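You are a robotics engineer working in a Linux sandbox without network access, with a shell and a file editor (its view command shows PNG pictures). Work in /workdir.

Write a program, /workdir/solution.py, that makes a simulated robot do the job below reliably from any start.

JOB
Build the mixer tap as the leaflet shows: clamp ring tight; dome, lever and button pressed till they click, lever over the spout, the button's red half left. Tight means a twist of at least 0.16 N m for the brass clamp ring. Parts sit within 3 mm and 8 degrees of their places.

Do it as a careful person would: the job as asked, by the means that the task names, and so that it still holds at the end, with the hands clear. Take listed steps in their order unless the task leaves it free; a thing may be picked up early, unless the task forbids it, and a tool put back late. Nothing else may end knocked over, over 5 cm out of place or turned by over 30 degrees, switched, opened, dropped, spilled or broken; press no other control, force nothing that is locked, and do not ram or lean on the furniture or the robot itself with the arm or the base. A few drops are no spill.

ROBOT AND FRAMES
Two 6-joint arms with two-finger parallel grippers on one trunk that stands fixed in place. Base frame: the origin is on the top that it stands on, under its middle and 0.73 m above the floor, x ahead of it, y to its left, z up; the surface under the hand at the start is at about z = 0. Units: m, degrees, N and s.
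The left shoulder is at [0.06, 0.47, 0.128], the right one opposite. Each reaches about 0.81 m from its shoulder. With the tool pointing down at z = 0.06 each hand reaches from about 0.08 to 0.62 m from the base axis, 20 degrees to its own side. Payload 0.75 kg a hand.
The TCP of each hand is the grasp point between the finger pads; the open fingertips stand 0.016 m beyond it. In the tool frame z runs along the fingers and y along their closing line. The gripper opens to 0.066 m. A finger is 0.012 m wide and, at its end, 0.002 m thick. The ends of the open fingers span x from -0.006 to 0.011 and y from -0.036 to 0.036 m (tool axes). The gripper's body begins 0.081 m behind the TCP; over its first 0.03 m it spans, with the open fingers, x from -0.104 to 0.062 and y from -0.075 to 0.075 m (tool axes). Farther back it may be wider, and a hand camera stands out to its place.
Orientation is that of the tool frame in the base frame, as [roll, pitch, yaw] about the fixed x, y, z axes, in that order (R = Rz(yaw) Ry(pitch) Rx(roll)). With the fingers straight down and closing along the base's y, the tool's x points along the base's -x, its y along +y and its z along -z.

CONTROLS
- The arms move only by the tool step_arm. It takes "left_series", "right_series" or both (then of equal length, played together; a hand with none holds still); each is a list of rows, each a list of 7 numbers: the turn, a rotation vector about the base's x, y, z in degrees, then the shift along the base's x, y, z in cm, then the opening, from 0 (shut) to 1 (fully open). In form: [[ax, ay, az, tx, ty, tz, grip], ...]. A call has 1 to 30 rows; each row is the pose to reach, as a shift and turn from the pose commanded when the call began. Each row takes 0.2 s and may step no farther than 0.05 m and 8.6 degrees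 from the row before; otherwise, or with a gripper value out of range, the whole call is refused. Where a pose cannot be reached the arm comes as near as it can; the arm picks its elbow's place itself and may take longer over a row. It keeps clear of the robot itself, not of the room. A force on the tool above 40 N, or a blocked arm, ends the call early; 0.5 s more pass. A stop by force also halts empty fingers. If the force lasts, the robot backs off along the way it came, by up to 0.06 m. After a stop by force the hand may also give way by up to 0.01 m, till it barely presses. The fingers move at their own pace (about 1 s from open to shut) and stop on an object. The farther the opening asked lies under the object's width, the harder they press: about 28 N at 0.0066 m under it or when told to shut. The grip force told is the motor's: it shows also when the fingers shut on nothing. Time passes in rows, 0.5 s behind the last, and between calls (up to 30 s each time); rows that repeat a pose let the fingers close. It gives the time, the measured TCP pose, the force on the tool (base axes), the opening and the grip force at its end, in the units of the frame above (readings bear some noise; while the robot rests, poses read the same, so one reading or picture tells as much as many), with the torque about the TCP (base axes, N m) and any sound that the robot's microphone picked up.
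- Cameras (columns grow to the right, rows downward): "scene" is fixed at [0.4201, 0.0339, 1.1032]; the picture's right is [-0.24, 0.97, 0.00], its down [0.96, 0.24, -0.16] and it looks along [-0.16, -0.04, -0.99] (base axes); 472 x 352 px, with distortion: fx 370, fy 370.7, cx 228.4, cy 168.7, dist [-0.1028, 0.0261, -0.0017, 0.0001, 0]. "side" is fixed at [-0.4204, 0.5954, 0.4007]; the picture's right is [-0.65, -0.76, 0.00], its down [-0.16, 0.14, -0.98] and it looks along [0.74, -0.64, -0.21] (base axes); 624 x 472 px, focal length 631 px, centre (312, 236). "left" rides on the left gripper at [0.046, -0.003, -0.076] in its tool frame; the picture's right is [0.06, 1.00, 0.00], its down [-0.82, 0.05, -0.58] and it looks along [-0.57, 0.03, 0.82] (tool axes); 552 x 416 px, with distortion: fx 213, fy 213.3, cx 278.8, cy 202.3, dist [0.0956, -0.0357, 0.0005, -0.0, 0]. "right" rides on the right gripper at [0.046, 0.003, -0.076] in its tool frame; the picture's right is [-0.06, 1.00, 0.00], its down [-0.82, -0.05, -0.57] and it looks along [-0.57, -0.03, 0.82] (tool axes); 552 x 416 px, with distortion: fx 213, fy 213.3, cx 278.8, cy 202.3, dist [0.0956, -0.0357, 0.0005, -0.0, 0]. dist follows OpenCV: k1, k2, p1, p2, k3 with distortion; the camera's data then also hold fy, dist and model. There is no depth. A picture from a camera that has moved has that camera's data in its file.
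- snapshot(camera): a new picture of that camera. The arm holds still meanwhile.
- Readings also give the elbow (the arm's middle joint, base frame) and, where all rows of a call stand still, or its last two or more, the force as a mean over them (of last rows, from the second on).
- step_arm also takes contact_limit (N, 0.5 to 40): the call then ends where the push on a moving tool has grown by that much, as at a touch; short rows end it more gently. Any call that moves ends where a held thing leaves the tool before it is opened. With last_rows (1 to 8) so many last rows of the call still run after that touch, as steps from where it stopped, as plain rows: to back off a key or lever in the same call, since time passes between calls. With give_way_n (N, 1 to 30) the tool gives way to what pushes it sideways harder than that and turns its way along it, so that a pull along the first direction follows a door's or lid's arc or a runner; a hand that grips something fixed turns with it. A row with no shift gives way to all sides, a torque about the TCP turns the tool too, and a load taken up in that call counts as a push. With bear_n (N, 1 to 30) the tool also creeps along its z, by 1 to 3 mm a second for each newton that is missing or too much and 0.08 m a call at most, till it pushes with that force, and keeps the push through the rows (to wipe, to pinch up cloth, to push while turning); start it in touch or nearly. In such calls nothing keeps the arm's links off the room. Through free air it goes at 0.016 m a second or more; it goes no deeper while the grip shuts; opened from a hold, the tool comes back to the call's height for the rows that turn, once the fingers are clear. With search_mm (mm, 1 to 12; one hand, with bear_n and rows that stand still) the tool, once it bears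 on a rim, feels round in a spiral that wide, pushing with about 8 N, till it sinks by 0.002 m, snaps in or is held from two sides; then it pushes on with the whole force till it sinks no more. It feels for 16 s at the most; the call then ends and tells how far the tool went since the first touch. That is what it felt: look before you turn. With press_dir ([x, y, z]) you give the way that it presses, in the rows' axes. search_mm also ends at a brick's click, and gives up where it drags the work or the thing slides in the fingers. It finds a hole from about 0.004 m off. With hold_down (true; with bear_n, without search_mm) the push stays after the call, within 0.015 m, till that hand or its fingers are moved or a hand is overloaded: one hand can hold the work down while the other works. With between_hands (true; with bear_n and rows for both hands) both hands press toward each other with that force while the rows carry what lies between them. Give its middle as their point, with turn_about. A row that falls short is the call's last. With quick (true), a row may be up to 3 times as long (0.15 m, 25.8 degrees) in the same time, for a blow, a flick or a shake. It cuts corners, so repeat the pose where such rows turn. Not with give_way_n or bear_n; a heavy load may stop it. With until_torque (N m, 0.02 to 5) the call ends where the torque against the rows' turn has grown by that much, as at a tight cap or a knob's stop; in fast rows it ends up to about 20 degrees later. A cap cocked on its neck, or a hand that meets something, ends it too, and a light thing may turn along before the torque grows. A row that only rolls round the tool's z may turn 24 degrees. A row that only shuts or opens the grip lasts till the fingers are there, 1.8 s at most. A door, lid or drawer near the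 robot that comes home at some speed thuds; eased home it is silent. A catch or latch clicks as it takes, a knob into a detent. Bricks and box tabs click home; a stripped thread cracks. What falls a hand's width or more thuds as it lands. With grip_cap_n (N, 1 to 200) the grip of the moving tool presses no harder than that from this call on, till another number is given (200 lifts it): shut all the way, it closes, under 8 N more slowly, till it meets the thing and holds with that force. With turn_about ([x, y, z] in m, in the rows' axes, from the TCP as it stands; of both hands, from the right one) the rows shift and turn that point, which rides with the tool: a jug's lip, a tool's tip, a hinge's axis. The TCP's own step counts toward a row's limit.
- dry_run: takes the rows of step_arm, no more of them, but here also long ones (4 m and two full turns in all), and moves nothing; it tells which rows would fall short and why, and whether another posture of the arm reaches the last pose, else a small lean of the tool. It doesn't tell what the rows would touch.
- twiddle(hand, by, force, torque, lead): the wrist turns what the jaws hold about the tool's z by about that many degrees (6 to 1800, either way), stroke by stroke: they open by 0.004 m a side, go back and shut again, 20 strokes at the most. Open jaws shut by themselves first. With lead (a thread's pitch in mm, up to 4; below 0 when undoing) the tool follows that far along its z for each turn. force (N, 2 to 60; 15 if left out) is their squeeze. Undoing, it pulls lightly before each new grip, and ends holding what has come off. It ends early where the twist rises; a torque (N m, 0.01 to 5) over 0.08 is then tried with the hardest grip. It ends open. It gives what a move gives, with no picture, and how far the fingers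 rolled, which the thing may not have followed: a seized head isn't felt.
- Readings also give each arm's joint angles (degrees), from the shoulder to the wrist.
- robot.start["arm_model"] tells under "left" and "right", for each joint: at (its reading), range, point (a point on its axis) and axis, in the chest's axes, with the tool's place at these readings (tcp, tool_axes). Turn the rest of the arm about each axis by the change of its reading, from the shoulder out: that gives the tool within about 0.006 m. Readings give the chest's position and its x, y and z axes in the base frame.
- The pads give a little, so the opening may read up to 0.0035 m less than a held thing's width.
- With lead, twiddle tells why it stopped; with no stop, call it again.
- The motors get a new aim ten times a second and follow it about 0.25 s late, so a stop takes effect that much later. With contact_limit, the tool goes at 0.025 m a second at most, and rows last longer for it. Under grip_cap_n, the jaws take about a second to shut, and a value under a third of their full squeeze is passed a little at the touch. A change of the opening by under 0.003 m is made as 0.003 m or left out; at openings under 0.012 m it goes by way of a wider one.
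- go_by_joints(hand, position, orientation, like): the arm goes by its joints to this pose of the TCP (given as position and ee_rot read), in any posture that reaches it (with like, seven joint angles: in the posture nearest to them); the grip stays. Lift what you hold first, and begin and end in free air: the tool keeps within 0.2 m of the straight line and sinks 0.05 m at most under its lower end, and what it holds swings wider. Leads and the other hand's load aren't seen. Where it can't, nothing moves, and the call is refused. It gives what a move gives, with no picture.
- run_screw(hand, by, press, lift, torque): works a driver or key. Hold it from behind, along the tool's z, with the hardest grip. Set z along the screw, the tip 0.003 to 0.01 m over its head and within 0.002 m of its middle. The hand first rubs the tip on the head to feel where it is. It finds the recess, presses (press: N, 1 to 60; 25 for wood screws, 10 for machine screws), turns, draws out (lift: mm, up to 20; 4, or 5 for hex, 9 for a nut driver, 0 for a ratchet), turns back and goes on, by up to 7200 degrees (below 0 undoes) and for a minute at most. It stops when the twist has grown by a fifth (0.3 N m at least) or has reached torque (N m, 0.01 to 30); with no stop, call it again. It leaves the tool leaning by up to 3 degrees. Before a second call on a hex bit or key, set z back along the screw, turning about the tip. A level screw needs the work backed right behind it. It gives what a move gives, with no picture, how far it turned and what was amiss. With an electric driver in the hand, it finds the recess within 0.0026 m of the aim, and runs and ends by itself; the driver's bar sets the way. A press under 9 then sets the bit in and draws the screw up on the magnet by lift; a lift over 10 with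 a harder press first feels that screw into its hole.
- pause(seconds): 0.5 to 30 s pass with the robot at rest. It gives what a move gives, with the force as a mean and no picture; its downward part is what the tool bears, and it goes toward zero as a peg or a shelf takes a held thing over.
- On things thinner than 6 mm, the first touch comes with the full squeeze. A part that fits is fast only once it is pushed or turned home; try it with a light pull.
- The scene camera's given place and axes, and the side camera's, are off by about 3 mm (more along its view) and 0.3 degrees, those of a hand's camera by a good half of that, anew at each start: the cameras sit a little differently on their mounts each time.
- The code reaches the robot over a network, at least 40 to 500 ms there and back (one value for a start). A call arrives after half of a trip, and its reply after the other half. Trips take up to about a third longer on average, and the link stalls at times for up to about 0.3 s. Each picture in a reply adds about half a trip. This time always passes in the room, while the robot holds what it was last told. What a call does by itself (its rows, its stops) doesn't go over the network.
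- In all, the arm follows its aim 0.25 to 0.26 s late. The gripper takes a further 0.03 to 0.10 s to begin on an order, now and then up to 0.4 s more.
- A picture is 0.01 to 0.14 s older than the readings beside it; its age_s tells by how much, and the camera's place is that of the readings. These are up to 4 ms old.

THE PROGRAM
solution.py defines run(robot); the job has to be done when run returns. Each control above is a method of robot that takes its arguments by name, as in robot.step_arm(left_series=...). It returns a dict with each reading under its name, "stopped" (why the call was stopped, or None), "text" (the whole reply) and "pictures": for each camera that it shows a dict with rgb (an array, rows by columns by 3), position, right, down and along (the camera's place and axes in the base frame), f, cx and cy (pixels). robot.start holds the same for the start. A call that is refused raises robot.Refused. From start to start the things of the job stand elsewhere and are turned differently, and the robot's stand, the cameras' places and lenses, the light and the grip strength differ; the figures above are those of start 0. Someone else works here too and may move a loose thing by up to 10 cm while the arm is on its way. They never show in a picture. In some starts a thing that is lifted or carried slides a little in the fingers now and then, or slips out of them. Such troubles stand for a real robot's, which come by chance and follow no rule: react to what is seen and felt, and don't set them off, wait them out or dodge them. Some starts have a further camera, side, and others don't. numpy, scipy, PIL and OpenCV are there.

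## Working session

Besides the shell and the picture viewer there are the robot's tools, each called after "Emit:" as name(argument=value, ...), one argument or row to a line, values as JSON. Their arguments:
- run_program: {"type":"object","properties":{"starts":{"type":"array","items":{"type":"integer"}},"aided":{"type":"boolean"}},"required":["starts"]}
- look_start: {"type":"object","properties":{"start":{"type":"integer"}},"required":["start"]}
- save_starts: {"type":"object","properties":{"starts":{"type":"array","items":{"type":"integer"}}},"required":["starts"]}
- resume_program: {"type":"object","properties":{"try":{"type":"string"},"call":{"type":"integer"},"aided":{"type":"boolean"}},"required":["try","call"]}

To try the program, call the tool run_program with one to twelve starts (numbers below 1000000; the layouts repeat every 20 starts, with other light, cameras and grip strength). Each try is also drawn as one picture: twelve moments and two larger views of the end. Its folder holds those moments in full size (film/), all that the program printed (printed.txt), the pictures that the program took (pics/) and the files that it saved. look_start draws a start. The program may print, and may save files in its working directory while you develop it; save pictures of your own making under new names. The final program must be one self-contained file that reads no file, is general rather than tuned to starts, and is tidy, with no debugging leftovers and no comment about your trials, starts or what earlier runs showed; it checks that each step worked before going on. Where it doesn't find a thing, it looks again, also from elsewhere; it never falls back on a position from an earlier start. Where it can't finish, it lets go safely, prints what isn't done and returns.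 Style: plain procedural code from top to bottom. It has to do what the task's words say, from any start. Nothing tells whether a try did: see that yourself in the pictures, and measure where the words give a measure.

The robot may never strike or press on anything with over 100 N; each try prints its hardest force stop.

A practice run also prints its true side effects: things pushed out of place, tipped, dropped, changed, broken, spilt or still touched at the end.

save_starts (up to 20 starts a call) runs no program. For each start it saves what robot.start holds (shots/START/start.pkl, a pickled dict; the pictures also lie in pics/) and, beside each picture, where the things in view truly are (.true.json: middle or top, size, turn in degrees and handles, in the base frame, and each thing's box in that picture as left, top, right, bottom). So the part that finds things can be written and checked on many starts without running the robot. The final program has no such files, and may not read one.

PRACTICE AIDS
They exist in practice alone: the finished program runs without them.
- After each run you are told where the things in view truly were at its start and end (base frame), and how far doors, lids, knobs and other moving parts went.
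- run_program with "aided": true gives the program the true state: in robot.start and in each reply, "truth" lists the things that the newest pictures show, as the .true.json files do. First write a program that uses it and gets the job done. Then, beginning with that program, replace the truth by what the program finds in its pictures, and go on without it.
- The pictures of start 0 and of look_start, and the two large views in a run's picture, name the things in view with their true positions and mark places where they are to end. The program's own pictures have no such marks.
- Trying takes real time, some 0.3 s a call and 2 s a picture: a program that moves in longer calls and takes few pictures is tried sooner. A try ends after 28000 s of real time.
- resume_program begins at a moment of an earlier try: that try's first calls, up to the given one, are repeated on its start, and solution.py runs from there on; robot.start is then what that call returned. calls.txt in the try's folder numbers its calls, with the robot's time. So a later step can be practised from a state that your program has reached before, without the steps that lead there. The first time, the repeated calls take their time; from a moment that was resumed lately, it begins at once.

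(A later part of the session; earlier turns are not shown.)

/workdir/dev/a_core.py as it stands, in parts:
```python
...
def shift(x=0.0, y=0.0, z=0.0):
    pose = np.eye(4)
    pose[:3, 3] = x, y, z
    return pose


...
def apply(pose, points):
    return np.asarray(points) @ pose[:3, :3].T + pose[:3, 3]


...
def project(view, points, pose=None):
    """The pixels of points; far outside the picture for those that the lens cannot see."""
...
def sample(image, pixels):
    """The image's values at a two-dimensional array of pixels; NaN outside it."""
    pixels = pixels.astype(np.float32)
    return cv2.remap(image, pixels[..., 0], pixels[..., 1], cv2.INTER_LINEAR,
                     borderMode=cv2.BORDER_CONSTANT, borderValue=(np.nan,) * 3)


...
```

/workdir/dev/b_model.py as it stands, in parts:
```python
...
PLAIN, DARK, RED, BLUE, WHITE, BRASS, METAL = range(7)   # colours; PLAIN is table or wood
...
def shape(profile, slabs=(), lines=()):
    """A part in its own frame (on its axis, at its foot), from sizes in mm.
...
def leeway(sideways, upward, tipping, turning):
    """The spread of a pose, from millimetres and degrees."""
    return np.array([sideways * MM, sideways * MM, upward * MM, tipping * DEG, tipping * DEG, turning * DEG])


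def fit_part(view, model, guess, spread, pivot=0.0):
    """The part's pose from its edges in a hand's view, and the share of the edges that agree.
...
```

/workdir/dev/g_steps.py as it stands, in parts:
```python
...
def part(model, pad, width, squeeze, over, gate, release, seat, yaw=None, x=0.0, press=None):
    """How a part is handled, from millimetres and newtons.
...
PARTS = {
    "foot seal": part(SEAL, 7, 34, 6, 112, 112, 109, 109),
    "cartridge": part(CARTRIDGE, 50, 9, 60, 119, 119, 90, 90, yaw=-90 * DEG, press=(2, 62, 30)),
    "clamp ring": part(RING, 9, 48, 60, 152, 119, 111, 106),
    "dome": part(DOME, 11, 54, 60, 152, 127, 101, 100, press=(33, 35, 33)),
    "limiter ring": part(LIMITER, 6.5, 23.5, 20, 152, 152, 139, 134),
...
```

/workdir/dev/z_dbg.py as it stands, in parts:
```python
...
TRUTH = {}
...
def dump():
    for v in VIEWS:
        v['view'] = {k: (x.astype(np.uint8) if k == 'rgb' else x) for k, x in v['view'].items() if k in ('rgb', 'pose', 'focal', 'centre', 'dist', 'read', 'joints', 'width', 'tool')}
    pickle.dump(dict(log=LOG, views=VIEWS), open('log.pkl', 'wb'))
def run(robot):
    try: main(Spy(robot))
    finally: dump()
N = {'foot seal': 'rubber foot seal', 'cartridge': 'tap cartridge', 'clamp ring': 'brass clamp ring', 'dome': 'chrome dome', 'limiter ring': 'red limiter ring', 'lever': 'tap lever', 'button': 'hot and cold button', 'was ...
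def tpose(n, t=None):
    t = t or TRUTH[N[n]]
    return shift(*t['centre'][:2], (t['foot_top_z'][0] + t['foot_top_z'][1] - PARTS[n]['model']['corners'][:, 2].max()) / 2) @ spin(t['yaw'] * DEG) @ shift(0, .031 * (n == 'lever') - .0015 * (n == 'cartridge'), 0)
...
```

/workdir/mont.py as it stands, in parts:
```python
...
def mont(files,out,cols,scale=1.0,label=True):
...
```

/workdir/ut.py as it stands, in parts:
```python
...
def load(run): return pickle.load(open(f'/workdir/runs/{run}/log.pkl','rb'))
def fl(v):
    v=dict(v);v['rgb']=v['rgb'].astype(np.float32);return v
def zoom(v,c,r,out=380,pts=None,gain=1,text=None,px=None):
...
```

Emit:
run_program(
  starts=[50,51,52,53,54,55,56,57,58,59],
  aided=true,
)

```text
start 50: the program ran to its end; ended at 97 s after 51 calls; force stops 0; side effects: none; picture: runs/016_start50/film.png
truly, at the start (base frame, m): rubber foot seal middle [0.148, 0.315, 0.004], turned -132.0 degrees; tap cartridge middle [0.126, 0.175, 0.031], turned -129.0 degrees; red limiter ring middle [0.32, 0.217, 0.005], turned -135.0 degrees; pop-up waste rod middle [0.265, -0.25, 0.049], turned -90.0 degrees; brass clamp ring middle [0.311, 0.094, 0.01], turned 142.0 degrees; chrome dome middle [-0.119, -0.193, 0.018], turned 33.0 degrees; tap lever middle [0.22, -0.413, 0.015], turned -22.0 degrees; hot and cold button middle [0.052, -0.213, 0.007], turned -96.0 degrees; mixer tap leaflet middle [0.481, -0.02, 0.133], turned -94.0 degrees
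truly, at the end (base frame, m): rubber foot seal middle [0.148, 0.315, 0.004], turned -132.0 degrees; tap cartridge middle [0.126, 0.175, 0.031], turned -129.0 degrees; red limiter ring middle [0.32, 0.217, 0.005], turned -135.0 degrees; pop-up waste rod middle [0.265, -0.25, 0.049], turned -90.0 degrees; brass clamp ring middle [0.311, 0.094, 0.01], turned 142.0 degrees; chrome dome middle [-0.119, -0.193, 0.018], turned 33.0 degrees; tap lever middle [0.22, -0.413, 0.015], turned -22.0 degrees; hot and cold button middle [0.052, -0.213, 0.007], turned -96.0 degrees

start 51: the program ran to its end; ended at 85 s after 55 calls; force stops 0; side effects: none; picture: runs/016_start51/film.png
truly, at the start (base frame, m): rubber foot seal middle [0.301, 0.142, 0.004], turned -101.0 degrees; tap cartridge middle [0.223, 0.31, 0.031], turned -111.0 degrees; red limiter ring middle [0.171, 0.204, 0.005], turned 175.0 degrees; pop-up waste rod middle [0.265, -0.15, 0.049], turned -90.0 degrees; brass clamp ring middle [0.146, 0.348, 0.01], turned -113.0 degrees; chrome dome middle [-0.069, -0.101, 0.018], turned -88.0 degrees; tap lever middle [0.185, -0.248, 0.015], turned 127.0 degrees; hot and cold button middle [0.239, -0.06, 0.007], turned -156.0 degrees; mixer tap leaflet middle [0.434, 0.054, 0.133], turned -90.0 degrees
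truly, at the end (base frame, m): rubber foot seal middle [0.301, 0.142, 0.004], turned -101.0 degrees; tap cartridge middle [0.223, 0.31, 0.031], turned -111.0 degrees; red limiter ring middle [0.171, 0.204, 0.005], turned 175.0 degrees; pop-up waste rod middle [0.265, -0.15, 0.049], turned -90.0 degrees; brass clamp ring middle [0.146, 0.348, 0.01], turned -113.0 degrees; chrome dome middle [-0.069, -0.101, 0.018], turned -88.0 degrees; tap lever middle [0.185, -0.248, 0.015], turned 127.0 degrees; hot and cold button middle [0.239, -0.06, 0.007], turned -156.0 degrees; mixer tap leaflet middle [0.434, 0.054, 0.133], turned -90.0 degrees

start 52: the program ran to its end; ended at 93 s after 51 calls; force stops 0; side effects: none; picture: runs/016_start52/film.png
truly, at the start (base frame, m): rubber foot seal middle [0.14, 0.31, 0.004], turned -37.0 degrees; tap cartridge middle [0.103, 0.171, 0.031], turned 163.0 degrees; red limiter ring middle [0.339, -0.05, 0.005], turned -127.0 degrees; pop-up waste rod middle [0.315, -0.2, 0.049], turned -90.0 degrees; brass clamp ring middle [0.215, 0.228, 0.01], turned 176.0 degrees; chrome dome middle [0.048, -0.184, 0.018], turned 79.0 degrees; tap lever middle [0.221, -0.41, 0.015], turned 19.0 degrees; hot and cold button middle [0.316, -0.23, 0.007], turned 8.0 degrees; mixer tap leaflet middle [0.519, 0.045, 0.133], turned -89.0 degrees
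truly, at the end (base frame, m): rubber foot seal middle [0.14, 0.31, 0.004], turned -37.0 degrees; tap cartridge middle [0.103, 0.171, 0.031], turned 163.0 degrees; red limiter ring middle [0.339, -0.05, 0.005], turned -127.0 degrees; pop-up waste rod middle [0.315, -0.2, 0.049], turned -90.0 degrees; brass clamp ring middle [0.215, 0.228, 0.01], turned 176.0 degrees; chrome dome middle [0.048, -0.184, 0.018], turned 79.0 degrees; tap lever middle [0.221, -0.41, 0.015], turned 19.0 degrees; hot and cold button middle [0.316, -0.23, 0.007], turned 8.0 degrees

start 53: the program ran to its end; ended at 93 s after 53 calls; force stops 0; side effects: none; picture: runs/016_start53/film.png
truly, at the start (base frame, m): rubber foot seal middle [0.374, 0.375, 0.004], turned 131.0 degrees; tap cartridge middle [0.519, 0.362, 0.031], turned 46.0 degrees; red limiter ring middle [0.171, 0.11, 0.005], turned -132.0 degrees; pop-up waste rod middle [0.465, -0.15, 0.049], turned -90.0 degrees; brass clamp ring middle [0.351, 0.229, 0.01], turned 93.0 degrees; chrome dome middle [0.227, -0.046, 0.018], turned 13.0 degrees; tap lever middle [0.467, -0.293, 0.015], turned -76.0 degrees; hot and cold button middle [0.508, 0.012, 0.007], turned -163.0 degrees; mixer tap leaflet middle [0.691, -0.066, 0.133], turned -88.0 degrees
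truly, at the end (base frame, m): rubber foot seal middle [0.374, 0.375, 0.004], turned 131.0 degrees; tap cartridge middle [0.519, 0.362, 0.031], turned 46.0 degrees; red limiter ring middle [0.171, 0.11, 0.005], turned -132.0 degrees; pop-up waste rod middle [0.465, -0.15, 0.049], turned -90.0 degrees; brass clamp ring middle [0.351, 0.229, 0.01], turned 93.0 degrees; chrome dome middle [0.227, -0.046, 0.018], turned 13.0 degrees; tap lever middle [0.467, -0.293, 0.015], turned -76.0 degrees; hot and cold button middle [0.508, 0.012, 0.007], turned -163.0 degrees; mixer tap leaflet middle [0.691, -0.066, 0.133], turned -88.0 degrees

start 54: the program ran to its end; ended at 105 s after 51 calls; force stops 0; side effects: none; picture: runs/016_start54/film.png
truly, at the start (base frame, m): rubber foot seal middle [0.498, -0.075, 0.004], turned 147.0 degrees; tap cartridge middle [0.242, 0.243, 0.031], turned 107.0 degrees; red limiter ring middle [0.172, -0.024, 0.005], turned -90.0 degrees; pop-up waste rod middle [0.465, -0.25, 0.049], turned -90.0 degrees; brass clamp ring middle [0.395, 0.358, 0.01], turned -75.0 degrees; chrome dome middle [0.22, -0.257, 0.018], turned 171.0 degrees; tap lever middle [0.396, -0.327, 0.015], turned 101.0 degrees; hot and cold button middle [0.318, -0.192, 0.007], turned 139.0 degrees; mixer tap leaflet middle [0.664, -0.014, 0.133], turned -93.0 degrees
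truly, at the end (base frame, m): rubber foot seal middle [0.498, -0.075, 0.004], turned 147.0 degrees; tap cartridge middle [0.242, 0.243, 0.031], turned 107.0 degrees; red limiter ring middle [0.172, -0.024, 0.005], turned -90.0 degrees; pop-up waste rod middle [0.465, -0.25, 0.049], turned -90.0 degrees; brass clamp ring middle [0.395, 0.358, 0.01], turned -75.0 degrees; chrome dome middle [0.22, -0.257, 0.018], turned 171.0 degrees; tap lever middle [0.396, -0.327, 0.015], turned 101.0 degrees; hot and cold button middle [0.318, -0.192, 0.007], turned 139.0 degrees

start 55: the program ran to its end; ended at 74 s after 51 calls; force stops 0; side effects: none; picture: runs/016_start55/film.png
truly, at the start (base frame, m): rubber foot seal middle [0.128, 0.239, 0.004], turned 116.0 degrees; tap cartridge middle [0.048, 0.079, 0.031], turned -130.0 degrees; red limiter ring middle [0.137, 0.146, 0.005], turned 43.0 degrees; pop-up waste rod middle [0.365, -0.1, 0.049], turned -90.0 degrees; brass clamp ring middle [0.33, 0.295, 0.01], turned -44.0 degrees; chrome dome middle [0.187, -0.116, 0.018], turned -126.0 degrees; tap lever middle [0.295, -0.28, 0.015], turned -11.0 degrees; hot and cold button middle [0.332, -0.048, 0.007], turned 146.0 degrees; mixer tap leaflet middle [0.588, 0.137, 0.133], turned -91.0 degrees
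truly, at the end (base frame, m): rubber foot seal middle [0.128, 0.239, 0.004], turned 116.0 degrees; tap cartridge middle [0.048, 0.079, 0.031], turned -130.0 degrees; red limiter ring middle [0.137, 0.146, 0.005], turned 43.0 degrees; pop-up waste rod middle [0.365, -0.1, 0.049], turned -90.0 degrees; brass clamp ring middle [0.33, 0.295, 0.01], turned -44.0 degrees; chrome dome middle [0.187, -0.116, 0.018], turned -126.0 degrees; tap lever middle [0.295, -0.28, 0.015], turned -11.0 degrees; hot and cold button middle [0.332, -0.048, 0.007], turned 146.0 degrees; mixer tap leaflet middle [0.588, 0.137, 0.133], turned -91.0 degrees
cartridge 2 no hand can get at it

start 56: the program ran to its end; ended at 83 s after 51 calls; force stops 0; side effects: none; picture: runs/016_start56/film.png
truly, at the start (base frame, m): rubber foot seal middle [0.307, 0.216, 0.004], turned -44.0 degrees; tap cartridge middle [0.193, 0.236, 0.031], turned -116.0 degrees; red limiter ring middle [0.202, 0.361, 0.005], turned 41.0 degrees; pop-up waste rod middle [0.415, -0.2, 0.049], turned -90.0 degrees; brass clamp ring middle [0.378, 0.146, 0.01], turned -117.0 degrees; chrome dome middle [0.226, -0.21, 0.018], turned 90.0 degrees; tap lever middle [0.421, -0.341, 0.015], turned 81.0 degrees; hot and cold button middle [0.162, -0.07, 0.007], turned -133.0 degrees; mixer tap leaflet middle [0.588, 0.119, 0.133], turned -79.0 degrees
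truly, at the end (base frame, m): rubber foot seal middle [0.307, 0.216, 0.004], turned -44.0 degrees; tap cartridge middle [0.193, 0.236, 0.031], turned -116.0 degrees; red limiter ring middle [0.202, 0.361, 0.005], turned 41.0 degrees; pop-up waste rod middle [0.415, -0.2, 0.049], turned -90.0 degrees; brass clamp ring middle [0.378, 0.146, 0.01], turned -117.0 degrees; chrome dome middle [0.226, -0.21, 0.018], turned 90.0 degrees; tap lever middle [0.421, -0.341, 0.015], turned 81.0 degrees; hot and cold button middle [0.162, -0.07, 0.007], turned -133.0 degrees; mixer tap leaflet middle [0.588, 0.119, 0.133], turned -79.0 degrees

start 57: the program ran to its end; ended at 78 s after 51 calls; force stops 0; side effects: none; picture: runs/016_start57/film.png
truly, at the start (base frame, m): rubber foot seal middle [0.314, 0.337, 0.004], turned 150.0 degrees; tap cartridge middle [0.434, 0.266, 0.031], turned 114.0 degrees; red limiter ring middle [0.175, 0.103, 0.005], turned 27.0 degrees; pop-up waste rod middle [0.415, -0.2, 0.049], turned -90.0 degrees; brass clamp ring middle [0.475, 0.046, 0.01], turned 155.0 degrees; chrome dome middle [0.219, -0.243, 0.018], turned -15.0 degrees; tap lever middle [0.433, -0.32, 0.015], turned 135.0 degrees; hot and cold button middle [0.45, -0.143, 0.007], turned 60.0 degrees; mixer tap leaflet middle [0.642, 0.005, 0.133], turned -89.0 degrees
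truly, at the end (base frame, m): rubber foot seal middle [0.314, 0.337, 0.004], turned 150.0 degrees; tap cartridge middle [0.434, 0.266, 0.031], turned 114.0 degrees; red limiter ring middle [0.175, 0.103, 0.005], turned 27.0 degrees; pop-up waste rod middle [0.415, -0.2, 0.049], turned -90.0 degrees; brass clamp ring middle [0.475, 0.046, 0.01], turned 155.0 degrees; chrome dome middle [0.219, -0.243, 0.018], turned -15.0 degrees; tap lever middle [0.433, -0.32, 0.015], turned 135.0 degrees; hot and cold button middle [0.45, -0.143, 0.007], turned 60.0 degrees; mixer tap leaflet middle [0.642, 0.005, 0.133], turned -89.0 degrees

start 58: the program ran to its end; ended at 89 s after 51 calls; force stops 0; side effects: none; picture: runs/016_start58/film.png
truly, at the start (base frame, m): rubber foot seal middle [0.141, 0.238, 0.004], turned 142.0 degrees; tap cartridge middle [0.032, 0.248, 0.031], turned -85.0 degrees; red limiter ring middle [0.34, 0.213, 0.005], turned -137.0 degrees; pop-up waste rod middle [0.365, -0.15, 0.049], turned -90.0 degrees; brass clamp ring middle [0.233, 0.241, 0.01], turned 145.0 degrees; chrome dome middle [0.189, -0.089, 0.018], turned -100.0 degrees; tap lever middle [0.255, -0.227, 0.015], turned 106.0 degrees; hot and cold button middle [0.383, -0.09, 0.007], turned 73.0 degrees; mixer tap leaflet middle [0.556, 0.114, 0.133], turned -105.0 degrees
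truly, at the end (base frame, m): rubber foot seal middle [0.141, 0.238, 0.004], turned 142.0 degrees; tap cartridge middle [0.032, 0.248, 0.031], turned -85.0 degrees; red limiter ring middle [0.34, 0.213, 0.005], turned -137.0 degrees; pop-up waste rod middle [0.365, -0.15, 0.049], turned -90.0 degrees; brass clamp ring middle [0.233, 0.241, 0.01], turned 145.0 degrees; chrome dome middle [0.189, -0.089, 0.018], turned -100.0 degrees; tap lever middle [0.255, -0.227, 0.015], turned 106.0 degrees; hot and cold button middle [0.383, -0.09, 0.007], turned 73.0 degrees; mixer tap leaflet middle [0.556, 0.114, 0.133], turned -105.0 degrees

start 59: the program ran to its end; ended at 96 s after 53 calls; force stops 0; side effects: none; picture: runs/016_start59/film.png
truly, at the start (base frame, m): rubber foot seal middle [0.404, 0.018, 0.004], turned 44.0 degrees; tap cartridge middle [0.169, 0.328, 0.031], turned -3.0 degrees; red limiter ring middle [0.426, 0.152, 0.005], turned -123.0 degrees; pop-up waste rod middle [0.365, -0.15, 0.049], turned -90.0 degrees; brass clamp ring middle [0.038, 0.284, 0.01], turned -166.0 degrees; chrome dome middle [0.118, -0.087, 0.018], turned 81.0 degrees; tap lever middle [0.356, -0.264, 0.015], turned -137.0 degrees; hot and cold button middle [0.238, -0.177, 0.007], turned -162.0 degrees; mixer tap leaflet middle [0.591, 0.084, 0.133], turned -91.0 degrees
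truly, at the end (base frame, m): rubber foot seal middle [0.404, 0.018, 0.004], turned 44.0 degrees; tap cartridge middle [0.169, 0.328, 0.031], turned -3.0 degrees; red limiter ring middle [0.426, 0.152, 0.005], turned -123.0 degrees; pop-up waste rod middle [0.365, -0.15, 0.049], turned -90.0 degrees; brass clamp ring middle [0.038, 0.284, 0.01], turned -166.0 degrees; chrome dome middle [0.118, -0.087, 0.018], turned 81.0 degrees; tap lever middle [0.356, -0.264, 0.015], turned -137.0 degrees; hot and cold button middle [0.238, -0.177, 0.007], turned -162.0 degrees
```

```bash
cd /workdir; cat runs/01[56]*/printed.txt | head; cat mont.py; python3 -c "
from ut import *
ims=[]
for d in sorted(glob.glob('runs/01[56]_*')):
    v=[v for v in load(d[5:])['views'] if v['cam']=='scene'][0]['view']
    im=v['rgb'][...,::-1].copy();cv2.putText(im,d[-2:],(3,15),0,.6,(0,255,255),2);ims.append(cv2.resize(im,(390,291),interpolation=cv2.INTER_AREA))
    print(d,v['rgb'].shape,v['pose'][:3,3]*1000,v['focal'])
mont(ims,'v/m.png',5,1)"
```

```text
cartridge 2 no hand can get at it
import sys,cv2,numpy as np
def mont(files,out,cols,scale=1.0,label=True):
    ims=[]
    for f in files:
        im=cv2.imread(f) if isinstance(f,str) else f
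        im=cv2.resize(im,None,fx=scale,fy=scale,interpolation=cv2.INTER_CUBIC if scale>1 else cv2.INTER_AREA)
        if label and isinstance(f,str): cv2.putText(im,f[-28:],(3,12),0,0.4,(0,255,255),1)
        ims.append(im)
    h=max(i.shape[0] for i in ims);w=max(i.shape[1] for i in ims)
    rows=(len(ims)+cols-1)//cols
    M=np.zeros((rows*h,cols*w,3),np.uint8)
    for k,i in enumerate(ims):
        M[k//cols*h:k//cols*h+i.shape[0],k%cols*w:k%cols*w+i.shape[1]]=i
    cv2.imwrite(out,M)
if __name__=='__main__':
    mont(sys.argv[4:],sys.argv[1],int(sys.argv[2]),float(sys.argv[3]))
runs/015_start40 (352, 472, 3) [ 148.1 -183.9 1455.7] [444.3 445.1]
runs/015_start41 (352, 472, 3) [  87.1  -58.5 1156.5] [362.1 362.8]
runs/015_start42 (352, 472, 3) [-145.4 -142.6 1085.7] [350.8 351.5]
runs/015_start43 (352, 472, 3) [-137.6 -131.1 1109.3] [352.7 353.4]
runs/015_start44 (352, 472, 3) [-116.9  182.5 1047.7] [325.6 326.2]
runs/015_start45 (352, 472, 3) [-201.2  133.5 1493.4] [444.3 445.1]
runs/015_start46 (352, 472, 3) [ -94.7  193.4 1086.5] [369.2 369.9]
runs/015_start47 (352, 472, 3) [ 515.4 -103.5 1088.4] [375.1 375.8]
runs/015_start48 (352, 472, 3) [-319.9  -38.7 1420.5] [444.3 445.1]
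runs/015_start49 (352, 472, 3) [ -62.   -24.1 1061.7] [444.3 445.1]
runs/016_start50 (352, 472, 3) [ -45.4   -8.6 1103.5] [412.6 413.3]
runs/016_start51 (352, 472, 3) [-218.6   35.  1089.3] [349.2 349.9]
runs/016_start52 (352, 472, 3) [ 238.7  203.  1071.4] [325.1 325.7]
runs/016_start53 (352, 472, 3) [  42.    5. 1111.] [373.8 374.5]
runs/016_start54 (352, 472, 3) [  17.7  115.4 1079.7] [409.7 410.5]
runs/016_start55 (352, 472, 3) [  -5.1  132.3 1110.1] [358.5 359.2]
runs/016_start56 (352, 472, 3) [ 100.8 -183.4 1098.2] [405.4 406.2]
runs/016_start57 (352, 472, 3) [ -58.    11.1 1085.5] [399.7 400.4]
runs/016_start58 (352, 472, 3) [-165.9 -121.1 1080.3] [354.5 355.2]
runs/016_start59 (352, 472, 3) [  31.5   -3.4 1109.7] [354.  354.6]
```

View /workdir/v/m.png

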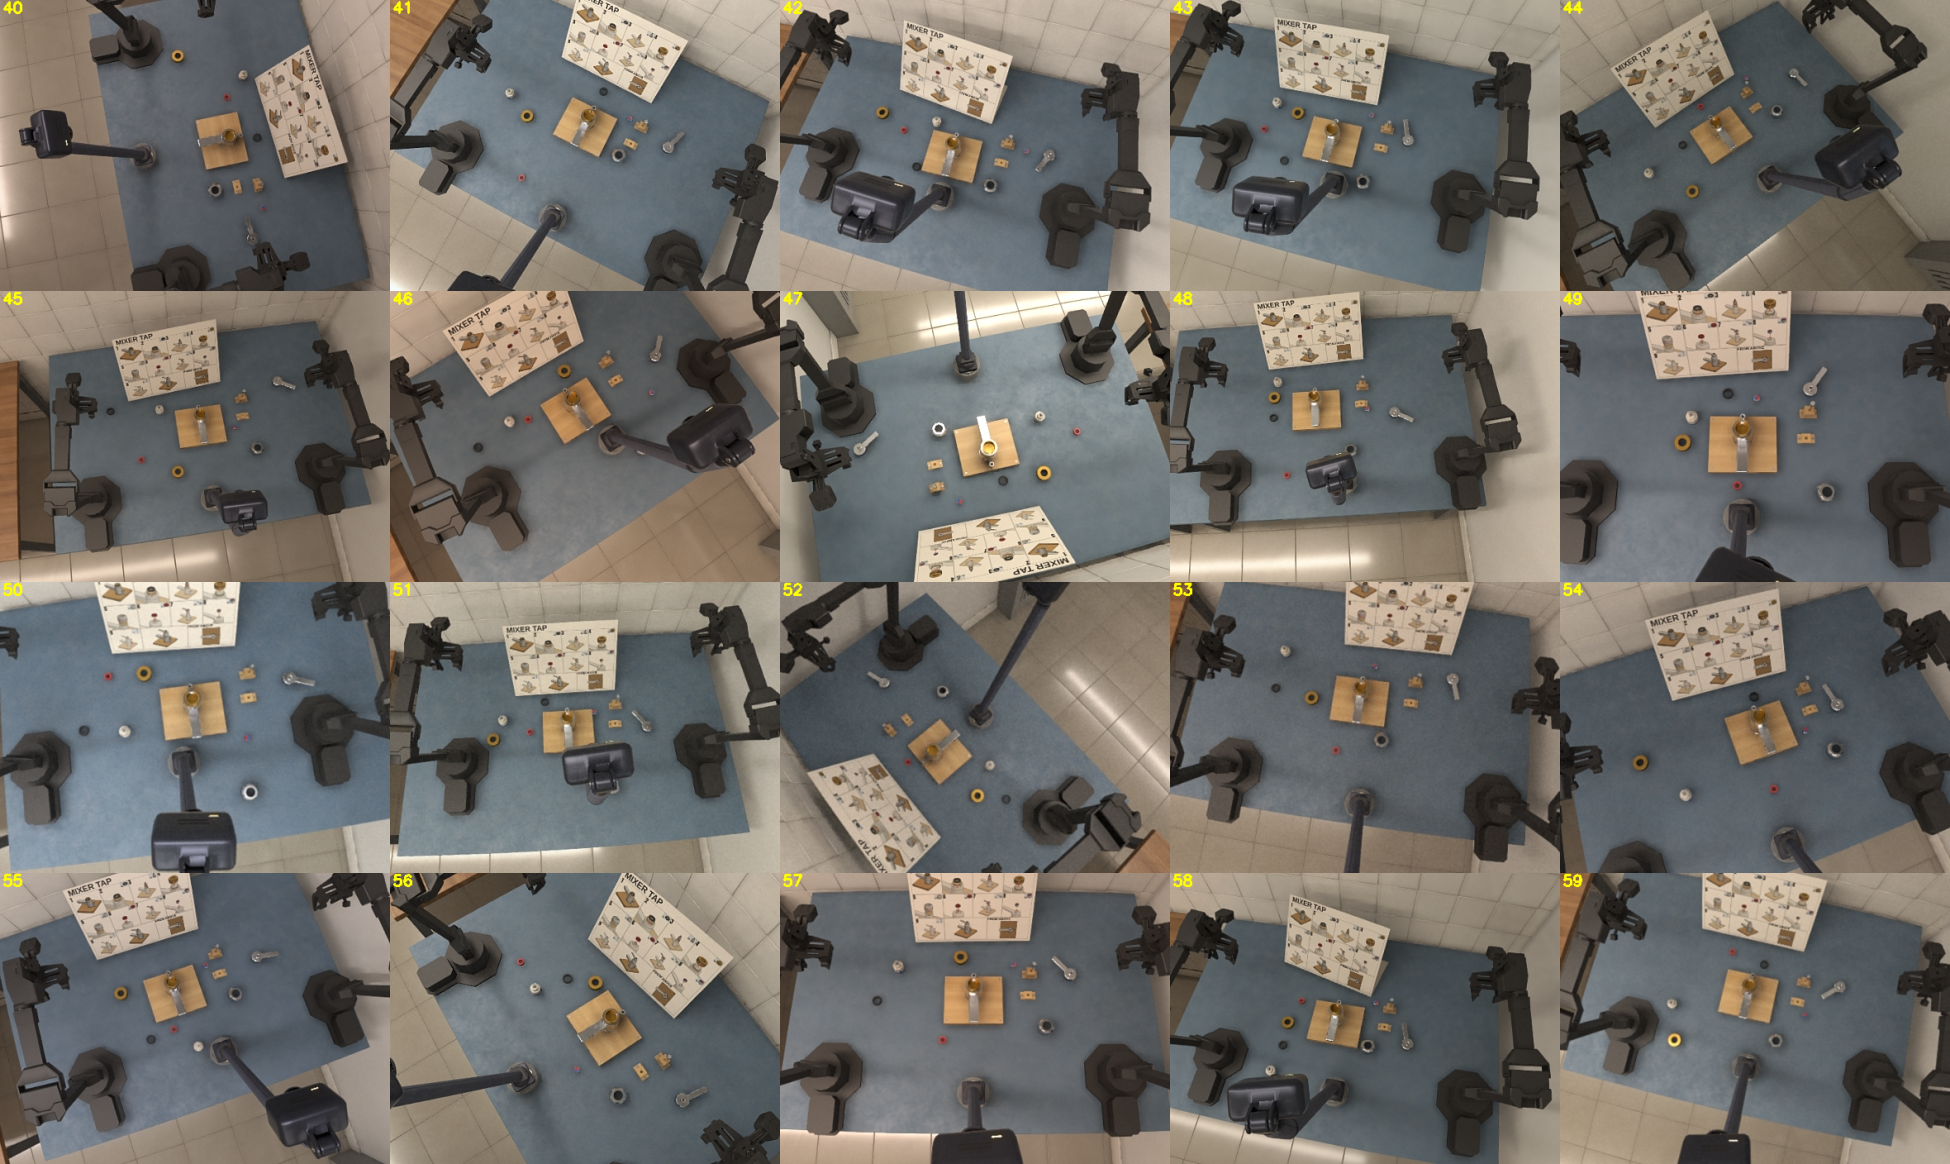

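```bash
cd /workdir && python3 -c "
from ut import *
ims=[]
for d in ['015_start40','015_start46','015_start47','016_start51','016_start53','016_start55']:
    V=[v for v in load(d)['views'] if v['tag'] in PARTS]
    V.sort(key=lambda v:list(PARTS).index(v['tag']))
    row=[zoom(fl(v['view']),(279,112),70,180,text=d[-2:]) for v in V]
    ims+=row+[row[0]*0]*(10-len(row))
mont(ims,'v/m.png',10,1)"
```

```text
(no output)
```

View /workdir/v/m.png

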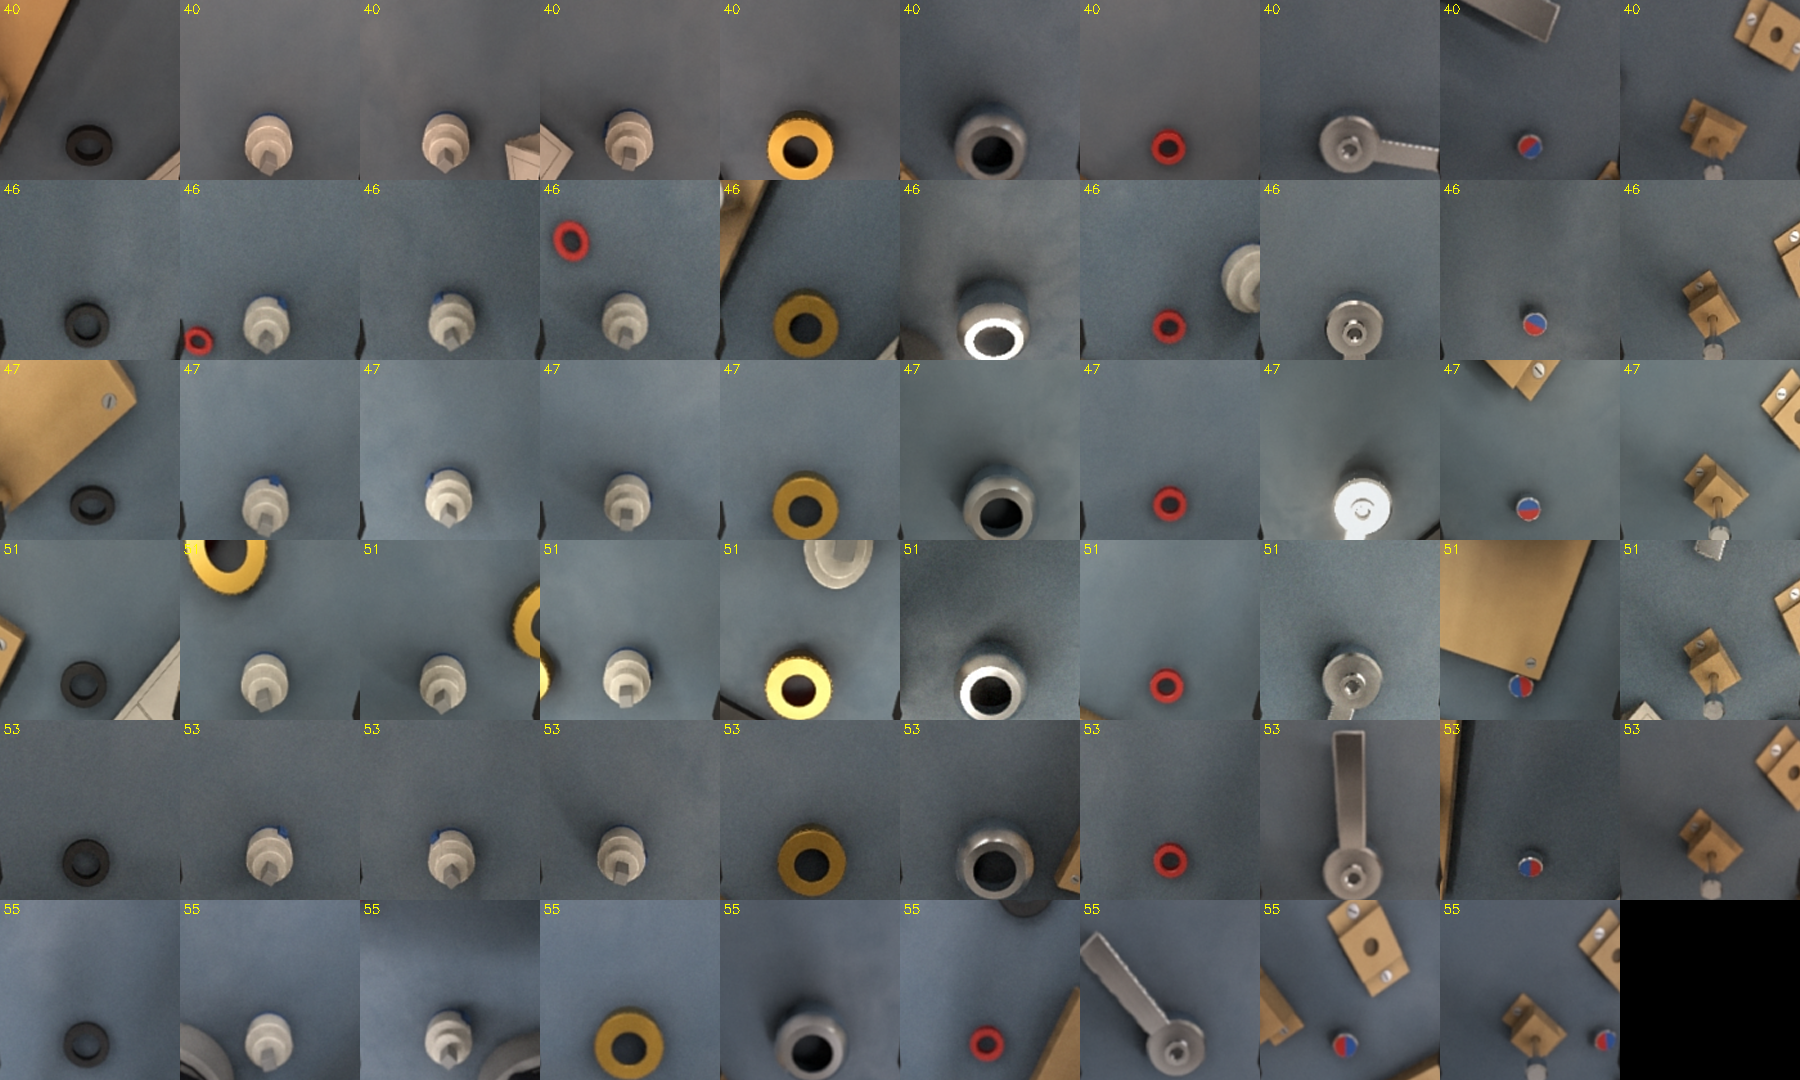

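```bash
cd /workdir && cat > dev/e_find.py <<'EOF'


# ---------------------------------------------------------------- finding things

TABLE_X, TABLE_Y = (-0.25, 0.65), (-0.55, 0.55)   # where things are looked for


def tints(view):
    """How much lighter, warmer and greener each pixel is than the table round it, as logarithms."""
    logs = np.log(cv2.GaussianBlur(view["rgb"], (0, 0), 0.6) + 8)
    values = logs @ np.array([[1 / 3, 1, -0.5], [1 / 3, 0, 1], [1 / 3, -1, -0.5]], np.float32)
    coarse = cv2.resize(values, None, fx=0.25, fy=0.25, interpolation=cv2.INTER_AREA)
    lit = coarse[..., 0] > np.log(50)
    table = np.median(coarse[lit & (coarse[..., 1] < np.percentile(coarse[lit, 1], 15))], axis=0)
    weights = np.all(np.abs(coarse - table) < [0.7, 0.14, 0.05], axis=2).astype(np.float32)
    local = (cv2.GaussianBlur(coarse * weights[..., None], (0, 0), 5) + 1e-3 * table) \
        / (cv2.GaussianBlur(weights, (0, 0), 5)[..., None] + 1e-3)
    return values - cv2.resize(local, values.shape[1::-1])


def ground_grid(frame, half, cell):
    steps = np.arange(-round(half / cell), round(half / cell) + 1) * cell
    return apply(frame, np.stack(np.meshgrid(steps, steps, [0.0]), -1)[:, :, 0])


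def stencil(model, pose, eye, centre, cell):
    """The part's colours as eye sees them against a level grid round centre; PLAIN beside the part."""
    faces = apply(pose, model["faces"])
    ways = faces.mean(1) - eye
    facing = (np.cross(faces[:, 2] - faces[:, 0], faces[:, 3] - faces[:, 1]) * ways).sum(1) < 0
    cast = eye + (faces - eye) * (centre[2] - eye[2]) / (faces[..., 2:] - eye[2])
    cast = (cast - centre)[..., :2] / cell
    half = int(np.abs(cast).max() + 0.01 / cell)
    image = np.zeros((2 * half + 1, 2 * half + 1), np.uint8)
    cast = np.rint((cast + half) * 16).astype(np.int32)
    for k in np.argsort(-np.linalg.norm(ways, axis=1)):
        if facing[k]:
            cv2.fillConvexPoly(image, cast[k], int(model["colours"][k]), shift=4)
    return image
EOF
cat > t2.py <<'EOF'
from ut import *
exec(open('dev/z_dbg.py').read().split('def run(robot)')[1].split('finally: dump()')[1]);TRUTH={}
S={}
for d in sorted(glob.glob('runs/01[56]_*')):
    for V in load(d[5:])['views']:
        if V['tag'] not in PARTS: continue
        v=fl(V['view']);n=V['tag'];t=[t for t in V['truth'] if t['name']==N[n]]
        if not t: continue
        T=tpose(n,t[0]);m=PARTS[n]['model']
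        p,share=fit_part(v,m,T,leeway(3,.3,.1,.1 if PARTS[n]['yaw'] is None else 2))
        c=p[:3,3]*[1,1,0];st=stencil(m,p,v['pose'][:3,3],c,.0005);h=st.shape[0]//2
        f=sample(tints(v),project(v,ground_grid(shift(*c),h*.0005,.0005)))
        for k in range(8):
            mk=cv2.erode((st==k).astype(np.uint8),np.ones((4,4),np.uint8))>0
            if mk.sum()>5:
                x=f[mk];x=x[np.isfinite(x[:,0])];S.setdefault((n,k),[]).append(x[np.random.randint(len(x),size=200)])
        if n=='cartridge': pass
    v=fl(V['view'])
    for V in load(d[5:])['views'][:5]:
        v=fl(V['view']);tap=load(d[5:])['views'][2]['arm']['tap']
        for nm,P in(('wood',ground_grid(tap@shift(0.02,.07,.018),.015,.003)),('wood',ground_grid(tap@shift(0.02,-.07,.018),.015,.003))):
            x=sample(tints(v),project(v,P)).reshape(-1,3);x=x[np.isfinite(x[:,0])]
            if V['cam']=='scene' or len(x) and np.median(x[:,1])>.6: S.setdefault((nm,V['cam']=='scene'),[]).append(x)
np.set_printoptions(precision=2)
for k,x in S.items():
    x=np.vstack(x);print(k,len(x),*[np.percentile(x[:,i],[2,10,50,90,98]) for i in range(3)])
pickle.dump(S,open('S.pkl','wb'))
EOF
python3 t2.py | tr -s ' '
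```

```text
('clamp ring', 0) 4000 [-0.93 -0.24 -0.03 0.03 0.06] [-0.02 -0.01 0. 0.05 0.31] [-0.02 -0.01 -0. 0.01 0.02]
('clamp ring', 5) 4000 [-0.69 -0.38 -0.04 0.37 0.65] [0.45 0.71 1.2 1.3 1.33] [0.07 0.14 0.24 0.27 0.28]
('cartridge', 0) 11800 [-0.24 -0.1 -0. 0.04 0.07] [-0.02 -0.01 0. 0.02 0.08] [-0.01 -0.01 0. 0.01 0.01]
('cartridge', 3) 11800 [-0.72 -0.56 -0.3 -0.16 -0.06] [-0.56 -0.46 -0.21 -0.1 -0.05] [-0.06 -0.05 -0.03 -0.02 -0.01]
('cartridge', 4) 11800 [0.09 0.26 0.52 0.64 0.71] [0.19 0.27 0.32 0.35 0.36] [-0.01 -0. 0.01 0.01 0.02]
('cartridge', 6) 11800 [-0.18 0.03 0.28 0.39 0.45] [0.17 0.22 0.26 0.3 0.32] [-0.02 -0.01 -0. 0. 0.01]
('limiter ring', 0) 4000 [-0.65 -0.16 -0.03 0.03 0.06] [-0.02 -0.01 0. 0.05 0.3 ] [-0.13 -0.02 -0. 0.01 0.01]
('limiter ring', 2) 4000 [-0.82 -0.58 -0.18 -0.07 -0.03] [0.82 1.01 1.22 1.33 1.37] [-0.54 -0.51 -0.47 -0.41 -0.35]
('foot seal', 0) 4000 [-0.46 -0.2 0. 0.06 0.09] [-0.03 -0.02 -0. 0.02 0.04] [-0.02 -0.01 0. 0.01 0.02]
('foot seal', 1) 4000 [-1.26 -0.98 -0.57 -0.49 -0.45] [0.09 0.14 0.21 0.24 0.26] [-0.04 -0.03 -0.02 -0. 0.01]
('dome', 0) 4000 [-1.86 -0.37 0. 0.06 0.09] [-0.03 -0.01 0. 0.03 0.16] [-0.02 -0.01 -0. 0.01 0.02]
('dome', 1) 4000 [-2.06 -1.39 -0.79 -0.26 0.08] [-0.17 -0.13 -0.03 0.14 0.21] [-0.03 -0.02 0. 0.03 0.05]
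('dome', 6) 4000 [-0.1 0.06 0.33 0.67 0.94] [0.02 0.08 0.21 0.26 0.34] [-0.02 -0.01 -0.01 0. 0.01]
('dome', 7) 4000 [-0.75 -0.48 -0.25 -0.11 -0.07] [-0.17 -0.12 -0.09 -0.06 -0.04] [-0.01 -0. 0.01 0.02 0.03]
('waste rod', 0) 4000 [-0.29 -0.09 0.01 0.06 0.27] [-0.03 -0.01 0. 0.52 0.78] [-0.01 -0.01 0. 0.02 0.06]
('waste rod', 6) 4000 [0.04 0.24 0.44 0.5 0.53] [0.15 0.19 0.24 0.26 0.27] [-0.02 -0.01 -0.01 -0. 0. ]
('waste rod', 7) 4000 [-0.28 -0.2 -0.05 0.25 0.31] [-0.07 -0.03 0.55 0.79 0.85] [-0.02 -0.01 0.01 0.06 0.07]
('button', 0) 4000 [-0.46 -0.16 -0.01 0.05 0.32] [-0.02 -0.01 0. 0.02 0.72] [-0.02 -0.01 0. 0.01 0.05]
('button', 2) 4000 [-0.25 -0.21 -0.08 0.04 0.12] [0.51 0.81 1.2 1.45 1.56] [-0.61 -0.57 -0.48 -0.37 -0.28]
('button', 3) 4000 [-0.08 -0.05 0.03 0.1 0.18] [-0.93 -0.8 -0.58 -0.24 -0.01] [-0.3 -0.21 -0.07 -0.04 0. ]
('button', 6) 4000 [-0.1 0.14 0.29 0.43 0.57] [-0.09 -0.04 0.41 0.58 0.92] [-0.21 -0.19 -0.11 -0.04 -0.03]
('button', 7) 4000 [-0.5 -0.4 -0.17 0.16 0.35] [-0.05 -0.03 0.05 0.2 0.75] [-0.05 -0.03 -0.01 0.01 0.04]
('lever', 0) 4000 [-1.01 -0.3 0.01 0.05 0.08] [-0.02 -0.01 0. 0.11 0.28] [-0.02 -0.01 -0. 0.01 0.02]
('lever', 6) 4000 [-0.26 0.11 0.46 0.66 0.89] [0.02 0.17 0.25 0.27 0.28] [-0.02 -0.02 -0.01 -0. 0. ]
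('lever', 7) 4000 [-0.52 -0.35 -0.22 -0.12 -0.02] [-0.14 -0.11 -0.06 0.03 0.09] [-0.01 -0.01 0. 0.02 0.02]
('wood', True) 4840 [0.14 0.2 0.3 0.36 0.39] [0.63 0.72 0.77 0.8 0.82] [0.04 0.05 0.06 0.07 0.08]
('wood', False) 13366 [-1.27 -0.99 0.32 0.49 0.58] [0.31 0.66 0.75 2.07 2.47] [-0. 0.04 0.06 0.39 0.59]
```

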